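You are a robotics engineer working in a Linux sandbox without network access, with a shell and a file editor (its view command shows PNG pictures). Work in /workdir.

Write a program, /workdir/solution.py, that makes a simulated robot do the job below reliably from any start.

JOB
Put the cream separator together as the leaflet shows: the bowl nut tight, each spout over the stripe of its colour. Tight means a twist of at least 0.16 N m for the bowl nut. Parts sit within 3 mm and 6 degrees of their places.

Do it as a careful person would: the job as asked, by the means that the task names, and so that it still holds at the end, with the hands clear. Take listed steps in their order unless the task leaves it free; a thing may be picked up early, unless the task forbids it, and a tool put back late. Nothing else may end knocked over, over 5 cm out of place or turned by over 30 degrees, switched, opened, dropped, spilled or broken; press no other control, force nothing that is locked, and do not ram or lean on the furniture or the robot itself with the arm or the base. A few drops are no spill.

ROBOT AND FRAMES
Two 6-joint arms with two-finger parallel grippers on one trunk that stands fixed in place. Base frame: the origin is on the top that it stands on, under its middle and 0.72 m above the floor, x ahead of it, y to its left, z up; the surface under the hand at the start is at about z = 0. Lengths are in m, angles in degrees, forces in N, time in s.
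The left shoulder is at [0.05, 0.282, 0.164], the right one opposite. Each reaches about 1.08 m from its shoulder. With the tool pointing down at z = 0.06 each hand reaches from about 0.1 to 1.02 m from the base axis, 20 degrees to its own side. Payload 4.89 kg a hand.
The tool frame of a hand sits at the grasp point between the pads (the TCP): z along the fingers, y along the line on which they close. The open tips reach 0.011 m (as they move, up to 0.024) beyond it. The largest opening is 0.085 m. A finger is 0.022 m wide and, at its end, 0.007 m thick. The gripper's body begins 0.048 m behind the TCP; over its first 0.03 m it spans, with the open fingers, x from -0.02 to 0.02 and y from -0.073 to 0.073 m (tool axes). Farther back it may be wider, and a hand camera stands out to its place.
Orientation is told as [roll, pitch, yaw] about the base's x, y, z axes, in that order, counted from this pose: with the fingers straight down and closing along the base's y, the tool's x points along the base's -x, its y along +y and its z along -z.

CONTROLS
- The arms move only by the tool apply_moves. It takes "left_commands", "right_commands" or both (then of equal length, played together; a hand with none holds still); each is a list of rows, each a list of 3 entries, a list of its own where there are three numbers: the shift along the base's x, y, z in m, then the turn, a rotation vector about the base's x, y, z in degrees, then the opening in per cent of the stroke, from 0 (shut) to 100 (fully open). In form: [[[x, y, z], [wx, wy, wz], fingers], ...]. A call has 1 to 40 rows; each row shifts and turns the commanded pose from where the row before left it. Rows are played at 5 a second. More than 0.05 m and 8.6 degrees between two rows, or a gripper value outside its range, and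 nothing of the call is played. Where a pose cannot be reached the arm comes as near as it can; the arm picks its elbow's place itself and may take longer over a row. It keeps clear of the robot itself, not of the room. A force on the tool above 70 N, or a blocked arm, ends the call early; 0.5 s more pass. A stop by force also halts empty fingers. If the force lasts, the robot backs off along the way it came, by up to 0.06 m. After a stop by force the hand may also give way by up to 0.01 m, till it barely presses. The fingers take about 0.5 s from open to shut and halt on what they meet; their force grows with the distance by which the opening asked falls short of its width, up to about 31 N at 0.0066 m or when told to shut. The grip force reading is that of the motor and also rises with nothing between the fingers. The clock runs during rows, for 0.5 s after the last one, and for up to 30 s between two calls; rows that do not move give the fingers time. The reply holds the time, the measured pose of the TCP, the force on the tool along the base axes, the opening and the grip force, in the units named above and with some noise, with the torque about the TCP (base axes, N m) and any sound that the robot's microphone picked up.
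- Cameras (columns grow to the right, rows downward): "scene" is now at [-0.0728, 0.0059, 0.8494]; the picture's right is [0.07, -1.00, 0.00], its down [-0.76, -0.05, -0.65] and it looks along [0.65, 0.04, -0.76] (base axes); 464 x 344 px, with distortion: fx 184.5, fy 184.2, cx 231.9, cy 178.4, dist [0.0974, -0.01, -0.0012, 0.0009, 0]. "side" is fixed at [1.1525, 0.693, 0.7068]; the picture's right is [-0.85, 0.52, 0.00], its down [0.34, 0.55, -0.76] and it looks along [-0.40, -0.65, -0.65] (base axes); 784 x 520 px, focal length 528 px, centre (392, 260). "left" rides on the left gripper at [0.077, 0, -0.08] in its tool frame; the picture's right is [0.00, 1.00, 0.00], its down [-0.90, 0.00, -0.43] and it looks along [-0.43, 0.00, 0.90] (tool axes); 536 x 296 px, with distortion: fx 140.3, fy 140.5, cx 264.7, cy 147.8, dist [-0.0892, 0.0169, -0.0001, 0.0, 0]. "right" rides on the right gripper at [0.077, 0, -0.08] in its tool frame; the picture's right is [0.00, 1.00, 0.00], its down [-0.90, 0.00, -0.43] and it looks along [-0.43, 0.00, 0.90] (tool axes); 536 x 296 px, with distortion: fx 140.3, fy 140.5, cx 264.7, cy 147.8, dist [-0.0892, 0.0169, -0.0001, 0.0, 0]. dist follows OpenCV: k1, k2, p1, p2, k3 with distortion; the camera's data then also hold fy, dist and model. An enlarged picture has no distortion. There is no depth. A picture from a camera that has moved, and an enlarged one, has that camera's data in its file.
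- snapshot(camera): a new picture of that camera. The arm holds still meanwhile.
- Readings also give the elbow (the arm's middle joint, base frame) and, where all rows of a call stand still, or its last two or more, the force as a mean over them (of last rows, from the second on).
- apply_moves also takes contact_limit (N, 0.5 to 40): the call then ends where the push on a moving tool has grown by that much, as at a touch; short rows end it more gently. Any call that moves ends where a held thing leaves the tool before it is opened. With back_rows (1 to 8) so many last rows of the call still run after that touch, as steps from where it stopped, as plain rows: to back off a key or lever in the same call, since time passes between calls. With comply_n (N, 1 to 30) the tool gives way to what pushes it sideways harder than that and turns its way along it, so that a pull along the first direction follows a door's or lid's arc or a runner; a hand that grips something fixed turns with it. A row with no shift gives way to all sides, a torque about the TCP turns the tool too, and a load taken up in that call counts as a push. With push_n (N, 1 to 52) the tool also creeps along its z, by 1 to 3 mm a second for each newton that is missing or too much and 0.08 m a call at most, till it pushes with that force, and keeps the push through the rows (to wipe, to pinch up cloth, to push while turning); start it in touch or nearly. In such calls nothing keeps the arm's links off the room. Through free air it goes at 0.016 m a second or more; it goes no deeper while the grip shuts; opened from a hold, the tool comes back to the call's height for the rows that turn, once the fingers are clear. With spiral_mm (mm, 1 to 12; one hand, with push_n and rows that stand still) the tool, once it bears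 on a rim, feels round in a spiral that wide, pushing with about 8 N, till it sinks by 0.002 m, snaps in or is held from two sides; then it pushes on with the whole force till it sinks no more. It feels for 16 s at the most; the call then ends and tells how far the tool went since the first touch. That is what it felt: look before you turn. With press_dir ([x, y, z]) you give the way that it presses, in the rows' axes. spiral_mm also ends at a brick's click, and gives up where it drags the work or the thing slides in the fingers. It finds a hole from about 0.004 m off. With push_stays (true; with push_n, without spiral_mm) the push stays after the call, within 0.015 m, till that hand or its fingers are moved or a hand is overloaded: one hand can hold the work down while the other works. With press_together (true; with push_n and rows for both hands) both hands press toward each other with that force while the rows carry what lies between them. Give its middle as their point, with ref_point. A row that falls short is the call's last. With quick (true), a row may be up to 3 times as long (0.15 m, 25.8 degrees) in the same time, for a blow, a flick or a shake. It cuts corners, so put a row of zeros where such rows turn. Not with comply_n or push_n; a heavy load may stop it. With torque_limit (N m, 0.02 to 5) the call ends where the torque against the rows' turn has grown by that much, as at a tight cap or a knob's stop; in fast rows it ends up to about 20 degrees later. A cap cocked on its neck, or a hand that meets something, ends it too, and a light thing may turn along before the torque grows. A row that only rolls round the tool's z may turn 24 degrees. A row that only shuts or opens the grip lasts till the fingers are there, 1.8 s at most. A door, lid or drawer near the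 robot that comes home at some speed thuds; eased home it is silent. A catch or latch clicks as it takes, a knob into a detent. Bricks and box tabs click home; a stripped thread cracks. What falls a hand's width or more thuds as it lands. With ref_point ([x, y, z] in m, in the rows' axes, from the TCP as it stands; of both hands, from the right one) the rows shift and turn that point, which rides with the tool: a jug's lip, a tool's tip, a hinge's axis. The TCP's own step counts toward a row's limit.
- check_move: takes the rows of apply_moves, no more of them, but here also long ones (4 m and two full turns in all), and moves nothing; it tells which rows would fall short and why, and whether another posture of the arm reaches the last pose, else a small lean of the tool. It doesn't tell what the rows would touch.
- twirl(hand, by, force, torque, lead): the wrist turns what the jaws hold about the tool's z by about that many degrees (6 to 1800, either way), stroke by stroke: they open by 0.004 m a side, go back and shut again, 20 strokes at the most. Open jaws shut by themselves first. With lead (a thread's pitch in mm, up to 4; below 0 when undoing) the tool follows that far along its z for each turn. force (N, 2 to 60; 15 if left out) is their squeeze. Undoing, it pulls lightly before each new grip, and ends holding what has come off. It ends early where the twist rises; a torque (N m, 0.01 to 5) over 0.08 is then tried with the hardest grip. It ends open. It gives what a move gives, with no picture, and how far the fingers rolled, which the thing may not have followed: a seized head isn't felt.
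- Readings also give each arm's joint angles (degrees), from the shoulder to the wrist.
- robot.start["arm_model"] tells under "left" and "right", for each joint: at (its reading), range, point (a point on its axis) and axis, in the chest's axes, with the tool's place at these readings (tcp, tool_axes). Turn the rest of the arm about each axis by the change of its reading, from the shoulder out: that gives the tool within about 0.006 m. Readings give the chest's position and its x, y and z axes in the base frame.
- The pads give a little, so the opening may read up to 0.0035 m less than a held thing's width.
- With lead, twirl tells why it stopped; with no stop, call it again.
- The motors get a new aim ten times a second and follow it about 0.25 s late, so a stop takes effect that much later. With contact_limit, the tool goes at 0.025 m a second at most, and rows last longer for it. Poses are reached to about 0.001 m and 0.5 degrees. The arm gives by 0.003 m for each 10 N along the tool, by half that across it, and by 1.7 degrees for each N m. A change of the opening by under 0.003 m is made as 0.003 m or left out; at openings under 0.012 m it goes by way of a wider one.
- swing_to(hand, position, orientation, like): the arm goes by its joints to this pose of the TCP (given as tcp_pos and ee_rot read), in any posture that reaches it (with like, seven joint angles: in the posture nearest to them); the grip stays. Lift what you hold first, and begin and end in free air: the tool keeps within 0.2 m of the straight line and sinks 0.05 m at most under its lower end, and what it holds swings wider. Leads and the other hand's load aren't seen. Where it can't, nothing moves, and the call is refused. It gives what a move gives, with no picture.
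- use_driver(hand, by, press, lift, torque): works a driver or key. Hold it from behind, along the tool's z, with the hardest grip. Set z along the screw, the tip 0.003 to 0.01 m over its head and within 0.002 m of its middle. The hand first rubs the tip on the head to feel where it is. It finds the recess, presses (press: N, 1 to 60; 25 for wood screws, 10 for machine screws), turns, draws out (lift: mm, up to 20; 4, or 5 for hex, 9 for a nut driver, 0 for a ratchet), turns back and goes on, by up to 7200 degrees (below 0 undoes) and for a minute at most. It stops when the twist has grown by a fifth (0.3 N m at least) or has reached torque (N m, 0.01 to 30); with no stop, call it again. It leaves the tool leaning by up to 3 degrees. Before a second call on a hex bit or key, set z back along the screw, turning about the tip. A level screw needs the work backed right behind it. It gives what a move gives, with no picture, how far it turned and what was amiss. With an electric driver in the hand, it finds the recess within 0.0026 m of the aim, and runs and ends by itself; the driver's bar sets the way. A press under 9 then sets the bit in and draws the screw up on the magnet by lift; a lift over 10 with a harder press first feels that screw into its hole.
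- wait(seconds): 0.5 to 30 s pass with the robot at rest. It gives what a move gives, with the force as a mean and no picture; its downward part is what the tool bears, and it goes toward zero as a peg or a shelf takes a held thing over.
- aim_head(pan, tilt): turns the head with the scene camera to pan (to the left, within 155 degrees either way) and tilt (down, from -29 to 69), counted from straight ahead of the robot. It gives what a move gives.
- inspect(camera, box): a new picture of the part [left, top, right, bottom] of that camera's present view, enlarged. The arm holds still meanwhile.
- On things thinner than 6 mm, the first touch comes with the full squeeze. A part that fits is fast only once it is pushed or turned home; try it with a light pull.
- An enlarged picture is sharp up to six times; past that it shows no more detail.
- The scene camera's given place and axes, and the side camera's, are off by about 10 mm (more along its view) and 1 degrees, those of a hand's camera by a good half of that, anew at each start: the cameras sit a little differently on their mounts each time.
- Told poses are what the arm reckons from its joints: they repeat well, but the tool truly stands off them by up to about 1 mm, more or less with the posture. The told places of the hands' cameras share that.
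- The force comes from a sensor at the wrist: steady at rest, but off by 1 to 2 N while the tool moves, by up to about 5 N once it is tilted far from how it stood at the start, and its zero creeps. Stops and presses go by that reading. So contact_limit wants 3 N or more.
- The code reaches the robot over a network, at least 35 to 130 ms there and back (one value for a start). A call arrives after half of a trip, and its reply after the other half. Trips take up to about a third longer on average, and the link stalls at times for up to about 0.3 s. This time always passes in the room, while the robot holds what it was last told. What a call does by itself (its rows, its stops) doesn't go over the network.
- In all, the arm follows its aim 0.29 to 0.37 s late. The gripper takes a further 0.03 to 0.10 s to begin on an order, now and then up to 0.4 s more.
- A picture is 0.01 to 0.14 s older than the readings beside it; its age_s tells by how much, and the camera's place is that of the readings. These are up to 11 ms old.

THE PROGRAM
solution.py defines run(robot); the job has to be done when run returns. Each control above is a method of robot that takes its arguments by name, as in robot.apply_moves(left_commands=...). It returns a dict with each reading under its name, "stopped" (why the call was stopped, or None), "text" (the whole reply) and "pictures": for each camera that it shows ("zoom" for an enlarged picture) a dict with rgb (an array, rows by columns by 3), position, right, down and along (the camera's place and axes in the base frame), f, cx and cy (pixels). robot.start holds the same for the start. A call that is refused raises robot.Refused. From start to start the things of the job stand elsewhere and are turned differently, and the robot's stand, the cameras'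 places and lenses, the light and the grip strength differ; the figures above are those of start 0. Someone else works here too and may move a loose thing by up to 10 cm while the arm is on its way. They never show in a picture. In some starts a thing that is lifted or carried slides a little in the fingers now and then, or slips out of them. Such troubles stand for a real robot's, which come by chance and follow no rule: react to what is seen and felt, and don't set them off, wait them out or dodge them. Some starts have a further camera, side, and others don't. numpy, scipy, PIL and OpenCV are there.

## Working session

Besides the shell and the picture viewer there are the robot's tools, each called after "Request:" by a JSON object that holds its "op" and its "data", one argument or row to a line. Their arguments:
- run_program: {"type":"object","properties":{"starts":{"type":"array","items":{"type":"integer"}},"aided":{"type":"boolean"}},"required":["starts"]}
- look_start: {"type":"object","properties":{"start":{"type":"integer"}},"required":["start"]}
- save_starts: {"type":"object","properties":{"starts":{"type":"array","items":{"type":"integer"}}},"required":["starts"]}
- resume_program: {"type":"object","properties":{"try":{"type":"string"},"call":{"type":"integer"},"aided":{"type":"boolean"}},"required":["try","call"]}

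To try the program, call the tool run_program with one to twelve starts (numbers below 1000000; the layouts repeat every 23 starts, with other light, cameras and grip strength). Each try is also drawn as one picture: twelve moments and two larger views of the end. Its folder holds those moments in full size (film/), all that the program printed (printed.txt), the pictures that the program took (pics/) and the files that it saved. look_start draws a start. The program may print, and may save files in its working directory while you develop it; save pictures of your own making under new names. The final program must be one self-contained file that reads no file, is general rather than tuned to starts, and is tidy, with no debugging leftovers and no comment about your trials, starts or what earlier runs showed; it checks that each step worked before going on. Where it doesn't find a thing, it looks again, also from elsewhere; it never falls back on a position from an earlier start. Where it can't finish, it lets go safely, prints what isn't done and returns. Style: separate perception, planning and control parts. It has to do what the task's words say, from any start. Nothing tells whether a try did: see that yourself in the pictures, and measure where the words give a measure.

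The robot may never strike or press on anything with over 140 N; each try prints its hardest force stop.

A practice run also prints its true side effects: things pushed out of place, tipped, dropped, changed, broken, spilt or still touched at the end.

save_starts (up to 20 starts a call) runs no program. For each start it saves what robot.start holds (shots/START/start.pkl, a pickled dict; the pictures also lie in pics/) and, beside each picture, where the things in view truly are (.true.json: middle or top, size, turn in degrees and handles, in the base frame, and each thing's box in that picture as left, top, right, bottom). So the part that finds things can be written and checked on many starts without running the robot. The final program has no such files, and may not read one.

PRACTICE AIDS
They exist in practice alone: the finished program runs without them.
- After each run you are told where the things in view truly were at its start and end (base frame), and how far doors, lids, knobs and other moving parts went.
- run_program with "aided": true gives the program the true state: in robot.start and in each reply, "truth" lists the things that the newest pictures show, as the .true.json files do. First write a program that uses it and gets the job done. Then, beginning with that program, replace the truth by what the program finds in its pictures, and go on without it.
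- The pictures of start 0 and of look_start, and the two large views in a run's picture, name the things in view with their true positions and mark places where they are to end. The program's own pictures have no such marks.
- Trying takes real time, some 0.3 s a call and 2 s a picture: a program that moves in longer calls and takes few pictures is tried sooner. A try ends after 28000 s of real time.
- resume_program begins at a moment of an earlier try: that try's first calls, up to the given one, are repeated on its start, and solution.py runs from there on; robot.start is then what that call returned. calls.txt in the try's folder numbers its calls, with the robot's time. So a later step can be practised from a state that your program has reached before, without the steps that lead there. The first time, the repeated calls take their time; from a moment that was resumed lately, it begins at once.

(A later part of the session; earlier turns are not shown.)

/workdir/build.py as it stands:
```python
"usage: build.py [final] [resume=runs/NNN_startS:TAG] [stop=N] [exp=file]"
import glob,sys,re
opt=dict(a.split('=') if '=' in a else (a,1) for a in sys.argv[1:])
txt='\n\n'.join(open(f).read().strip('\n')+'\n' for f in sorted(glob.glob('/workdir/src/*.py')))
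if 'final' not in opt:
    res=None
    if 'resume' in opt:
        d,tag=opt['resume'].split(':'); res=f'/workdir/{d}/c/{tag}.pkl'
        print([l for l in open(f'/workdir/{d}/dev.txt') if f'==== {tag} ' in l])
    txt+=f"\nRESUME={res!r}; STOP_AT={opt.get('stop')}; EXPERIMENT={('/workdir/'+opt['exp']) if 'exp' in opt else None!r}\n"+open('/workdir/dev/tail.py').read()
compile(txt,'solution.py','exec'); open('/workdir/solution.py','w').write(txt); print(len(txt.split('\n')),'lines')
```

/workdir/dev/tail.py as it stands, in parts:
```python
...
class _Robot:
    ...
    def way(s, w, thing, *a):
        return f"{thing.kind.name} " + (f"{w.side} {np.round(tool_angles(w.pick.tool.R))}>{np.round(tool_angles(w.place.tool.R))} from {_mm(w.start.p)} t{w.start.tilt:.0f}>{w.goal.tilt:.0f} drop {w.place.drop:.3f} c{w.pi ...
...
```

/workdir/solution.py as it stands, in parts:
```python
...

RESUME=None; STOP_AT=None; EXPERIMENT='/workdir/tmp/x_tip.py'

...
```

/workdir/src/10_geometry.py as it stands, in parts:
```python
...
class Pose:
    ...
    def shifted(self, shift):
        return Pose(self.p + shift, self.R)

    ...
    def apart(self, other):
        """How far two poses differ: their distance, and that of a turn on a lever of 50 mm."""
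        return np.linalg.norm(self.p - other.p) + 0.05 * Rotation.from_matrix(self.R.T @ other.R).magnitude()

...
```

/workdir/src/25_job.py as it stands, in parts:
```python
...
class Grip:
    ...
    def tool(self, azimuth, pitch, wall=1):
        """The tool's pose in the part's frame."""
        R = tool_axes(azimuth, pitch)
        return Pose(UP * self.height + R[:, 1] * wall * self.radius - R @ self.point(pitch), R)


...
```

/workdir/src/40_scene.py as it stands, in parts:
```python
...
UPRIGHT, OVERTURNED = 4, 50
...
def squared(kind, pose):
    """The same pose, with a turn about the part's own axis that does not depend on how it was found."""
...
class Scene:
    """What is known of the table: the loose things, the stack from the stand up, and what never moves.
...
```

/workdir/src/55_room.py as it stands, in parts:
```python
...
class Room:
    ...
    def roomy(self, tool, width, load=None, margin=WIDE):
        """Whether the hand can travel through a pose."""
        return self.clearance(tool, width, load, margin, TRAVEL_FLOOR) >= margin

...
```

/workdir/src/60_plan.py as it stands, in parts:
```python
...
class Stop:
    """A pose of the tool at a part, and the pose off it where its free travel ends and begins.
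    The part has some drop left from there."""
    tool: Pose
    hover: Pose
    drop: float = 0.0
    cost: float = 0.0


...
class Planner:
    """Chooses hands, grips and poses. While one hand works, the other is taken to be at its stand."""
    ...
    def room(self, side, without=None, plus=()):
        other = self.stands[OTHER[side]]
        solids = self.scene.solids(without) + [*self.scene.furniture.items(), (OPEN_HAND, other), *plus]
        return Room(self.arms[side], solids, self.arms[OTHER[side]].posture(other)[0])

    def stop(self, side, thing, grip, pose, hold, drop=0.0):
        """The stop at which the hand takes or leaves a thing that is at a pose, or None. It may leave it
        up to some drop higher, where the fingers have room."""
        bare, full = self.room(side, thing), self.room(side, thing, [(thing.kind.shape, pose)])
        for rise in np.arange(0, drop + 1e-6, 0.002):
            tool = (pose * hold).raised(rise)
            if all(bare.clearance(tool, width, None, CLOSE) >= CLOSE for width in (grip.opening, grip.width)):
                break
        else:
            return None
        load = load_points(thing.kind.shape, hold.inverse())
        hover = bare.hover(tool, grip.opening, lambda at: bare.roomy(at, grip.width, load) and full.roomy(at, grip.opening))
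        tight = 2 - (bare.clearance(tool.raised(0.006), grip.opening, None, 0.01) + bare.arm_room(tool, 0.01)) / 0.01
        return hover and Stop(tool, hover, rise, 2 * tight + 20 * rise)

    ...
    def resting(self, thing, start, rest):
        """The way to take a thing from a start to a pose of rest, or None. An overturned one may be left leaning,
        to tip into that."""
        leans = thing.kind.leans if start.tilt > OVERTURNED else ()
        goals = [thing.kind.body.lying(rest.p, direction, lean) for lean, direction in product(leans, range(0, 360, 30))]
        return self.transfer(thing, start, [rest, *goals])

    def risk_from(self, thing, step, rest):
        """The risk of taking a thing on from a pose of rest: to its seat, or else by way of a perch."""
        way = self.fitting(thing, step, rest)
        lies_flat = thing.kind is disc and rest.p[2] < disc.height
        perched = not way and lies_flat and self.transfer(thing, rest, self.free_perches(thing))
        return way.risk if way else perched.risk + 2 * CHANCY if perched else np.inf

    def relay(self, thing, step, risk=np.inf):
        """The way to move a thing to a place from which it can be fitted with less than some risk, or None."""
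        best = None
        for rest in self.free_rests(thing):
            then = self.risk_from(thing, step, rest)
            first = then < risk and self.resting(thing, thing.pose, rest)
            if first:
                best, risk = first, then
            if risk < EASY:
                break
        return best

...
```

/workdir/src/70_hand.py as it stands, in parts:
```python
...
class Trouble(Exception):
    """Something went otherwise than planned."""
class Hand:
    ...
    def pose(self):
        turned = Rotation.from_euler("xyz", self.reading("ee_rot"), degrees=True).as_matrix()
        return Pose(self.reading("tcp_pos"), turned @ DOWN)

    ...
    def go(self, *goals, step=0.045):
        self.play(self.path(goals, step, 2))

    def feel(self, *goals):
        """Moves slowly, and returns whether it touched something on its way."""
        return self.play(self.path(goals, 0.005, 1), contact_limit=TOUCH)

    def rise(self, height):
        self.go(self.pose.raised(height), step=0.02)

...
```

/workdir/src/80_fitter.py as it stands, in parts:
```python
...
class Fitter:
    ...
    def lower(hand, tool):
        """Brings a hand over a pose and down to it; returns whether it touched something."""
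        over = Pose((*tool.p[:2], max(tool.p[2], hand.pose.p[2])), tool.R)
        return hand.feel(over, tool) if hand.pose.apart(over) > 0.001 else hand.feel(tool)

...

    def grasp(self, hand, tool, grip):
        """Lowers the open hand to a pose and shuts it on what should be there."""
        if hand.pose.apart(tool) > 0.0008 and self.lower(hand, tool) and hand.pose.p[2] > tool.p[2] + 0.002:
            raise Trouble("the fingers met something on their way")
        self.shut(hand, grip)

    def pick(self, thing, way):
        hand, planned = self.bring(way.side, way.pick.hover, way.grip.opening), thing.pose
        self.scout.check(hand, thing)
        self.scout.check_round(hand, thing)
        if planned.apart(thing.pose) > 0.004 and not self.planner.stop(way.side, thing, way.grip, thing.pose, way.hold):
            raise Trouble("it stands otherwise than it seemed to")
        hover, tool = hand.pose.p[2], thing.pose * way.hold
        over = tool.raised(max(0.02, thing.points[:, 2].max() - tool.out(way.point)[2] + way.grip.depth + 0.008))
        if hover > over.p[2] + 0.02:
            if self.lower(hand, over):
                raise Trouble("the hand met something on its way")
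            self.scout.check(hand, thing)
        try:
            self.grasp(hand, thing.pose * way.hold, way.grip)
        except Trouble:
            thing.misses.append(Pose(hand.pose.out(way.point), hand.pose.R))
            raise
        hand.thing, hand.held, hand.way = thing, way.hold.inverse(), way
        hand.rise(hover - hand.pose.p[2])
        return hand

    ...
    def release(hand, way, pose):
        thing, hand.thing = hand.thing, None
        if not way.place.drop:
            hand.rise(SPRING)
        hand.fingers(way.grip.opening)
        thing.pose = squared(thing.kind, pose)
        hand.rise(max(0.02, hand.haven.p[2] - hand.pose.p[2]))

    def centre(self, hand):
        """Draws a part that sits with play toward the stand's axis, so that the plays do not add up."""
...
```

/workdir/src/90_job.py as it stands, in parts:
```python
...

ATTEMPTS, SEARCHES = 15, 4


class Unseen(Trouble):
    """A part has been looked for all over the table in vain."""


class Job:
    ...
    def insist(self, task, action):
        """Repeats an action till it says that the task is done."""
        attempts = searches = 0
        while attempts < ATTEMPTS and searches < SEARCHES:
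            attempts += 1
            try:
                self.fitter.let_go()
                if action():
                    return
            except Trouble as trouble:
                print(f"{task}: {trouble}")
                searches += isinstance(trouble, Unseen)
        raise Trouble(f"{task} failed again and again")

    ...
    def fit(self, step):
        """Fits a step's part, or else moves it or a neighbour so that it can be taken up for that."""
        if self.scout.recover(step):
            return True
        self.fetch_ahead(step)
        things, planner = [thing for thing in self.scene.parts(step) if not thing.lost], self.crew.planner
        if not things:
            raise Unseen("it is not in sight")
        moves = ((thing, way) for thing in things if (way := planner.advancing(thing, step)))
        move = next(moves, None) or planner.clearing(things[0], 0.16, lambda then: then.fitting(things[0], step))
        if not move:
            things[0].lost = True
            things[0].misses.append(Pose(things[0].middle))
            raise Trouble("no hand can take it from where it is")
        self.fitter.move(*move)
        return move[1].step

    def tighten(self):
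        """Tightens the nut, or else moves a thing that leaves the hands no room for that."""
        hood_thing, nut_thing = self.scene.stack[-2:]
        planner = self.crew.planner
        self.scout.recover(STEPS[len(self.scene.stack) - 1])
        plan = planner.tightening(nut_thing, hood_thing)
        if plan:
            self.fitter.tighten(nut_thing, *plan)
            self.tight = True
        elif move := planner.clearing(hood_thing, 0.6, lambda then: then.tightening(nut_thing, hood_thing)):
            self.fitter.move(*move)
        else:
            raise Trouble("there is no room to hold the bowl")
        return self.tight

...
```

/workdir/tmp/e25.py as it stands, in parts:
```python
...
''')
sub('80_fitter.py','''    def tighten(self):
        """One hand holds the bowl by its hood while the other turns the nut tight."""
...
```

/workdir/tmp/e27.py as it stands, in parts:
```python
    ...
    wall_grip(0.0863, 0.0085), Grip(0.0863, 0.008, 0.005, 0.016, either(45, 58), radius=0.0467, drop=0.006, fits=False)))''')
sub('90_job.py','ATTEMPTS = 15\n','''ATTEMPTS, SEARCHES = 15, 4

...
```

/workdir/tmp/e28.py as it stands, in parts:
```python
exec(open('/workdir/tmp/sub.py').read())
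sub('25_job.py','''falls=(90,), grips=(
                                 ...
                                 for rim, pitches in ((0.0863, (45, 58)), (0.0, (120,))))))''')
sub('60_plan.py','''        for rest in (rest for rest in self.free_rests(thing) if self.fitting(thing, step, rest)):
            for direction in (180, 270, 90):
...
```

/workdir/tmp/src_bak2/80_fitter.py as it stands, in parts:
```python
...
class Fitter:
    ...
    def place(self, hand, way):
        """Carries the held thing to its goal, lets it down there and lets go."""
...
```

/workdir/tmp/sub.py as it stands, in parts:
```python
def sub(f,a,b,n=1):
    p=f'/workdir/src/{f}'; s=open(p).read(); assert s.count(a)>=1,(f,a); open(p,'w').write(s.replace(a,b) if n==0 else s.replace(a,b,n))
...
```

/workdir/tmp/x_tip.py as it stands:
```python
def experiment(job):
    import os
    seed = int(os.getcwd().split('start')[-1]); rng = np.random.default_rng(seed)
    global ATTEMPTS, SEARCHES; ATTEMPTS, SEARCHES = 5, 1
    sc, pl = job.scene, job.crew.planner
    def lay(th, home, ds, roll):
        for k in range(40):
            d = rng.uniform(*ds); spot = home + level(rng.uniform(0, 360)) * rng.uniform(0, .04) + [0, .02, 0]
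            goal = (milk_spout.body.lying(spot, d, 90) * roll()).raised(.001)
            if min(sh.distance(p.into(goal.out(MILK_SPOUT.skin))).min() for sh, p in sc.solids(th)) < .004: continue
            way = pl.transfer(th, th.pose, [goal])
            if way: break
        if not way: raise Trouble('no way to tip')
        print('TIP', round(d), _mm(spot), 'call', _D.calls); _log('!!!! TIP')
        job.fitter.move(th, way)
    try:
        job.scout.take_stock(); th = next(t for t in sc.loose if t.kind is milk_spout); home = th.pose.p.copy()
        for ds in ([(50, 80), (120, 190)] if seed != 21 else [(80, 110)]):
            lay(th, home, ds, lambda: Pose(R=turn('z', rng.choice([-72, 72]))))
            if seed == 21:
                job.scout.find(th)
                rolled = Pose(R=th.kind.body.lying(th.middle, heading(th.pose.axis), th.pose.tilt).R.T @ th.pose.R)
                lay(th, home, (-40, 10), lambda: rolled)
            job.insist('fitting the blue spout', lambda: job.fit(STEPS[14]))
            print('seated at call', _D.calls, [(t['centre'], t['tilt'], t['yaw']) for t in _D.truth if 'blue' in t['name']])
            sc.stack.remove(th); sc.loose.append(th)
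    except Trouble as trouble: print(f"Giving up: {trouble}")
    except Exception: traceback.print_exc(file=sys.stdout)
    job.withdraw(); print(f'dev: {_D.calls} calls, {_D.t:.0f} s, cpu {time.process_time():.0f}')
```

```bash
cd /workdir; for f in runs/03[1-4]_*/printed.txt; do n=$(grep -c "no hand can take\|not in sight" $f); [ $n -gt 0 ] && echo $f $n $(grep -c together $f); done
cat > tmp/e29.py <<'E'
exec(open('/workdir/tmp/sub.py').read())
sub('60_plan.py','''    The part has some drop left from there."""
    tool: Pose
    hover: Pose
    drop: float = 0.0
    cost: float = 0.0
''','''    The part has some drop left from there. The way between the two may lead by a place somewhat outside."""
    tool: Pose
    hover: Pose
    drop: float = 0.0
    cost: float = 0.0
    outside: tuple = (0, 0, 0)
''')
sub('60_plan.py','''        up to some drop higher, where the fingers have room."""''','''        up to some drop higher, where the fingers have room. They get to the wall of a lying thing from outside its mouth."""''')
sub('60_plan.py','''        hover = bare.hover(tool, grip.opening, lambda at: bare.roomy(at, grip.width, load) and full.roomy(at, grip.opening))
''','''        outside = pose.axis * np.copysign(0.018, -tool.axis @ pose.axis) * (grip.radius > 0 and pose.tilt > OVERTURNED)
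        hover = bare.hover(tool.shifted(outside), grip.opening,
                           lambda at: bare.roomy(at, grip.width, load) and full.roomy(at, grip.opening))
''')
sub('60_plan.py','Stop(tool, hover, rise, 2 * tight + 20 * rise)','Stop(tool, hover, rise, 2 * tight + 20 * rise, tuple(outside))')
sub('60_plan.py','''            then = self.risk_from(thing, step, rest)
            first = then < risk and self.resting(thing, thing.pose, rest)
            if first:
                best, risk = first, then
''','''            first = self.resting(thing, thing.pose, rest)
            if first and (then := self.risk_from(thing, step, rest)) < risk:
                best, risk = first, then
''')
sub('80_fitter.py','''    def grasp(self, hand, tool, grip):
        """Lowers the open hand to a pose and shuts it on what should be there."""
        if hand.pose.apart(tool) > 0.0008 and self.lower(hand, tool) and hand.pose.p[2] > tool.p[2] + 0.002:
            raise Trouble("the fingers met something on their way")
''','''    def grasp(self, hand, tool, grip, outside=(0, 0, 0)):
        """Lowers the open hand to a pose, maybe by a place somewhat outside, and shuts it on what should be there."""
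        if hand.pose.apart(tool) > 0.0008 and self.lower(hand, tool.shifted(outside)) and hand.pose.p[2] > tool.p[2] + 0.002:
            raise Trouble("the fingers met something on their way")
        if any(outside):
            hand.feel(tool)
''')
sub('80_fitter.py','hover, tool = hand.pose.p[2], thing.pose * way.hold\n','hover, tool = hand.pose.p[2], (thing.pose * way.hold).shifted(way.pick.outside)\n')
sub('80_fitter.py','self.grasp(hand, thing.pose * way.hold, way.grip)','self.grasp(hand, thing.pose * way.hold, way.grip, way.pick.outside)')
sub('80_fitter.py','''        thing.pose = squared(thing.kind, pose)
        hand.rise(''','''        thing.pose = squared(thing.kind, pose)
        if any(way.place.outside):
            hand.go(hand.pose.shifted(way.place.outside), step=0.01)
        hand.rise(''')
sub('90_job.py','ATTEMPTS, SEARCHES = 15, 4','ATTEMPTS, IMPASSES = 15, 5')
sub('90_job.py','''class Unseen(Trouble):
    """A part has been looked for all over the table in vain."""''','''class Impasse(Trouble):
    """Nothing can be tried as things seem to be; only a new look may help."""''')
sub('90_job.py','attempts = searches = 0','attempts = impasses = 0')
sub('90_job.py','searches < SEARCHES','impasses < IMPASSES')
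sub('90_job.py','searches += isinstance(trouble, Unseen)','impasses += isinstance(trouble, Impasse)')
sub('90_job.py','raise Unseen(','raise Impasse(')
sub('90_job.py','raise Trouble("no hand can take','raise Impasse("no hand can take')
sub('90_job.py','raise Trouble("there is no room to hold','raise Impasse("there is no room to hold')
E
python3 tmp/e29.py; grep -n "def shifted" -A3 src/10_geometry.py
python3 - <<'E'
s=open('/workdir/tmp/x_tip.py').read()
s=s.replace("global ATTEMPTS, SEARCHES; ATTEMPTS, SEARCHES = 5, 1","""global ATTEMPTS, IMPASSES; ATTEMPTS, IMPASSES = 4, 1
    Scene.ahead = lambda s, step: s
    t0 = time.time(); tr = Planner.transfer
    class Late(Exception): pass
    def transfer(s, *a, **k):
        if time.time() - t0 > 720: raise Late()
        return tr(s, *a, **k)
    Planner.transfer = transfer""")
s=s.replace("[(50, 80), (120, 190)]","[(50, 80)]")
open('/workdir/tmp/x_tip.py','w').write(s)
E
timeout 40 python3 tmp/i2.py 2>&1 | head -1; python3 build.py exp=tmp/x_tip.py
```

```text
runs/031_start76/printed.txt 1 0
runs/034_start105/printed.txt 14 0
86:    def shifted(self, shift):
87-        return Pose(self.p + shift, self.R)
88-
89-    def raised(self, height):
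left [ 68. -45. -10.]>[-65.  37.  14.] to (637.5,-151.0,22.6) t15 yaw -120 drop 0.000 c0.0,0.0 6.128211498260498
2569 lines
```

Request:
{"op": "run_program", "data": {
  "starts": [82,21],
  "aided": true
}}

```text
start 82: the program ran to its end; ended at 336 s after 112 calls; force stops 0; side effects: none; picture: runs/036_start82/film.png
truly, at the start (base frame, m): bowl foot middle [0.651, -0.161, 0.058], turned 90.0 degrees; brass distributor middle [0.817, -0.132, 0.039], turned -84.0 degrees; cone disc middle [0.921, -0.385, 0.03], turned 90.0 degrees; cone disc middle [0.921, -0.295, 0.03], turned 90.0 degrees; rubber ring middle [0.656, -0.385, 0.025], turned 90.0 degrees; cone disc middle [0.921, -0.205, 0.03], turned 90.0 degrees; cone disc middle [0.836, -0.385, 0.03], turned 90.0 degrees; cone disc middle [0.836, -0.295, 0.03], turned 90.0 degrees; bowl hood middle [0.656, -0.271, 0.042], turned 90.0 degrees; cone disc middle [0.836, -0.205, 0.03], turned 90.0 degrees; cone disc middle [0.751, -0.385, 0.03], turned 90.0 degrees; cone disc middle [0.751, -0.295, 0.03], turned 90.0 degrees; milk tank middle [0.71, 0.43, 0.05], turned 168.0 degrees; green top cone middle [0.751, -0.205, 0.036], turned 90.0 degrees; blue milk spout middle [0.76, 0.139, 0.053], turned 0.0 degrees; tap stopper middle [0.537, 0.03, 0.042], turned -133.0 degrees
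truly, at the end (base frame, m): bowl foot middle [0.651, -0.16, 0.058], turned 90.0 degrees; brass distributor middle [0.817, -0.132, 0.039], turned -84.0 degrees; cone disc middle [0.921, -0.385, 0.03], turned 90.0 degrees; cone disc middle [0.921, -0.295, 0.03], turned 90.0 degrees; rubber ring middle [0.656, -0.385, 0.025], turned 90.0 degrees; cone disc middle [0.921, -0.205, 0.03], turned 90.0 degrees; cone disc middle [0.836, -0.385, 0.03], turned 90.0 degrees; cone disc middle [0.836, -0.295, 0.03], turned 90.0 degrees; bowl hood middle [0.656, -0.27, 0.042], turned 90.0 degrees; cone disc middle [0.836, -0.205, 0.03], turned 90.0 degrees; cone disc middle [0.751, -0.385, 0.03], turned 90.0 degrees; cone disc middle [0.751, -0.295, 0.03], turned 90.0 degrees; milk tank middle [0.71, 0.43, 0.05], turned 168.0 degrees; green top cone middle [0.751, -0.205, 0.036], turned 90.0 degrees; blue milk spout middle [0.721, -0.044, 0.123], turned -90.0 degrees; tap stopper middle [0.537, 0.03, 0.042], turned -133.0 degrees
TIP 62 (735.7,155.7,9.9) call 61
seated at call 111 [([0.721, -0.044, 0.123], 0, -90.0)]
dev: 112 calls, 336 s, cpu 132

start 21: the program ran to its end; ended at 583 s after 167 calls; force stops 0; side effects: none; picture: runs/036_start21/film.png
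truly, at the start (base frame, m): bowl foot middle [0.701, -0.361, 0.058], turned 90.0 degrees; brass distributor middle [0.788, -0.329, 0.039], turned -154.0 degrees; cone disc middle [0.971, -0.585, 0.03], turned 90.0 degrees; cone disc middle [0.971, -0.495, 0.03], turned 90.0 degrees; rubber ring middle [0.706, -0.586, 0.025], turned 90.0 degrees; cone disc middle [0.971, -0.405, 0.03], turned 90.0 degrees; cone disc middle [0.886, -0.585, 0.03], turned 90.0 degrees; cone disc middle [0.886, -0.495, 0.03], turned 90.0 degrees; bowl hood middle [0.706, -0.471, 0.042], turned 90.0 degrees; cone disc middle [0.886, -0.405, 0.03], turned 90.0 degrees; cone disc middle [0.801, -0.585, 0.03], turned 90.0 degrees; cone disc middle [0.801, -0.495, 0.03], turned 90.0 degrees; milk tank middle [0.73, 0.19, 0.05], turned 112.0 degrees; green top cone middle [0.801, -0.406, 0.036], turned 90.0 degrees; blue milk spout middle [0.81, -0.061, 0.053], turned 0.0 degrees; tap stopper middle [0.614, -0.079, 0.042], turned -34.0 degrees
truly, at the end (base frame, m): bowl foot middle [0.701, -0.361, 0.058], turned 90.0 degrees; brass distributor middle [0.788, -0.329, 0.039], turned -154.0 degrees; cone disc middle [0.971, -0.586, 0.03], turned 90.0 degrees; cone disc middle [0.971, -0.496, 0.03], turned 90.0 degrees; rubber ring middle [0.706, -0.586, 0.025], turned 90.0 degrees; cone disc middle [0.971, -0.406, 0.03], turned 90.0 degrees; cone disc middle [0.886, -0.586, 0.03], turned 90.0 degrees; cone disc middle [0.886, -0.496, 0.03], turned 90.0 degrees; bowl hood middle [0.706, -0.471, 0.042], turned 90.0 degrees; cone disc middle [0.886, -0.406, 0.03], turned 90.0 degrees; cone disc middle [0.801, -0.586, 0.03], turned 90.0 degrees; cone disc middle [0.801, -0.496, 0.03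], turned 90.0 degrees; milk tank middle [0.73, 0.19, 0.05], turned 112.0 degrees; green top cone middle [0.801, -0.406, 0.036], turned 90.0 degrees; blue milk spout middle [0.802, -0.054, 0.053], turned -94.0 degrees; tap stopper middle [0.614, -0.079, 0.042], turned -34.0 degrees
TIP 99 (792.3,-42.3,9.5) call 53
TIP -29 (790.7,-5.2,9.5) call 81
Traceback (most recent call last):
  File "<string>", line 31, in experiment
  File "solution.py", line 2549, in insist
    return ins(s, task, action)
  File "solution.py", line 2362, in insist
    if action():
       ~~~~~~^^
  File "<string>", line 31, in <lambda>
  File "solution.py", line 2389, in fit
    move = next(moves, None) or planner.clearing(things[0], 0.16, lambda then: then.fitting(things[0], step))
           ~~~~^^^^^^^^^^^^^
  File "solution.py", line 2388, in <genexpr>
    moves = ((thing, way) for thing in things if (way := planner.advancing(thing, step)))
                                                         ~~~~~~~~~~~~~~~~~^^^^^^^^^^^^^
  File "solution.py", line 1613, in advancing
    return awkward or self.fitting(thing, step) or self.relay(thing, step) or self.shifting(thing, step)
                      ~~~~~~~~~~~~^^^^^^^^^^^^^
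  File "solution.py", line 2526, in new
    t = time.process_time(); r = old(s, *a, **k); txt = show(s, r, *a)
                                 ~~~^^^^^^^^^^^^
  File "solution.py", line 1566, in fitting
    return Planner(then, self.arms).transfer(thing, start or thing.pose, [then.seat(step)], step)
           ~~~~~~~~~~~~~~~~~~~~~~~~~~~~~~~~~^^^^^^^^^^^^^^^^^^^^^^^^^^^^^^^^^^^^^^^^^^^^^^^^^^^^^
  File "<string>", line 9, in transfer
<run_path>.experiment.<locals>.Late
dev: 167 calls, 582 s, cpu 271
```

```bash
cd /workdir; rm -rf tmp/src_bak10; cp -r src tmp/src_bak10; python3 build.py final; awk 'length>130{print FILENAME": "FNR": "length}' solution.py; grep -n -i "debug\|todo\|trial\|run 0\|open(\|pickle\|truth" solution.py; python3 -m pyflakes solution.py 2>&1 | head; for d in runs/033_* runs/034_*; do echo $d $(stat -c %y $d/solution.py | cut -c12-19) $(stat -c %y $d/printed.txt | cut -c12-19); done; (timeout 75 python3 tmp/mc.py 0 4 2 > tmp/o1.txt 2>&1 & timeout 75 python3 tmp/mc.py 1 4 2 > tmp/o2.txt 2>&1; wait); cat tmp/o1.txt tmp/o2.txt
```

```text
2445 lines
987:    def is_open(self, thing, but=None):
995:        return self.is_open(thing, but) and not any(thing.overlaps(other) for other in self.others(but))
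1060:        def is_open(pose):
1061:            return self.is_open(Thing(thing.kind, pose), thing)
1071:            if is_open(found.pose) and all(gap(found.pose.out(middle), other.pose.out(middle)) > 0.02 for other in best):
python3.13: No module named pyflakes
runs/033_start100 01:01:33 01:44:35
runs/033_start101 01:02:14 01:49:42
runs/033_start102 01:02:24 01:44:52
runs/033_start103 01:02:18 01:50:26
runs/033_start105 01:01:35 01:44:48
runs/033_start106 01:00:44 01:48:26
runs/033_start107 01:02:24 01:47:26
runs/033_start20 01:00:39 01:45:57
runs/033_start21 01:00:37 01:24:28
runs/033_start22 01:01:24 01:47:44
runs/034_start105 02:49:49 04:17:19
runs/034_start21 02:49:44 03:31:11
runs/034_start44 02:49:48 03:34:48
runs/034_start82 02:49:49 03:29:48
0 027_start87 [ 0.77 -0.21] ok [14: yellow l y121>30 p-10] [14: float r y54>96 p20] [14: stopper r y-39>90 p-3] 63s
```

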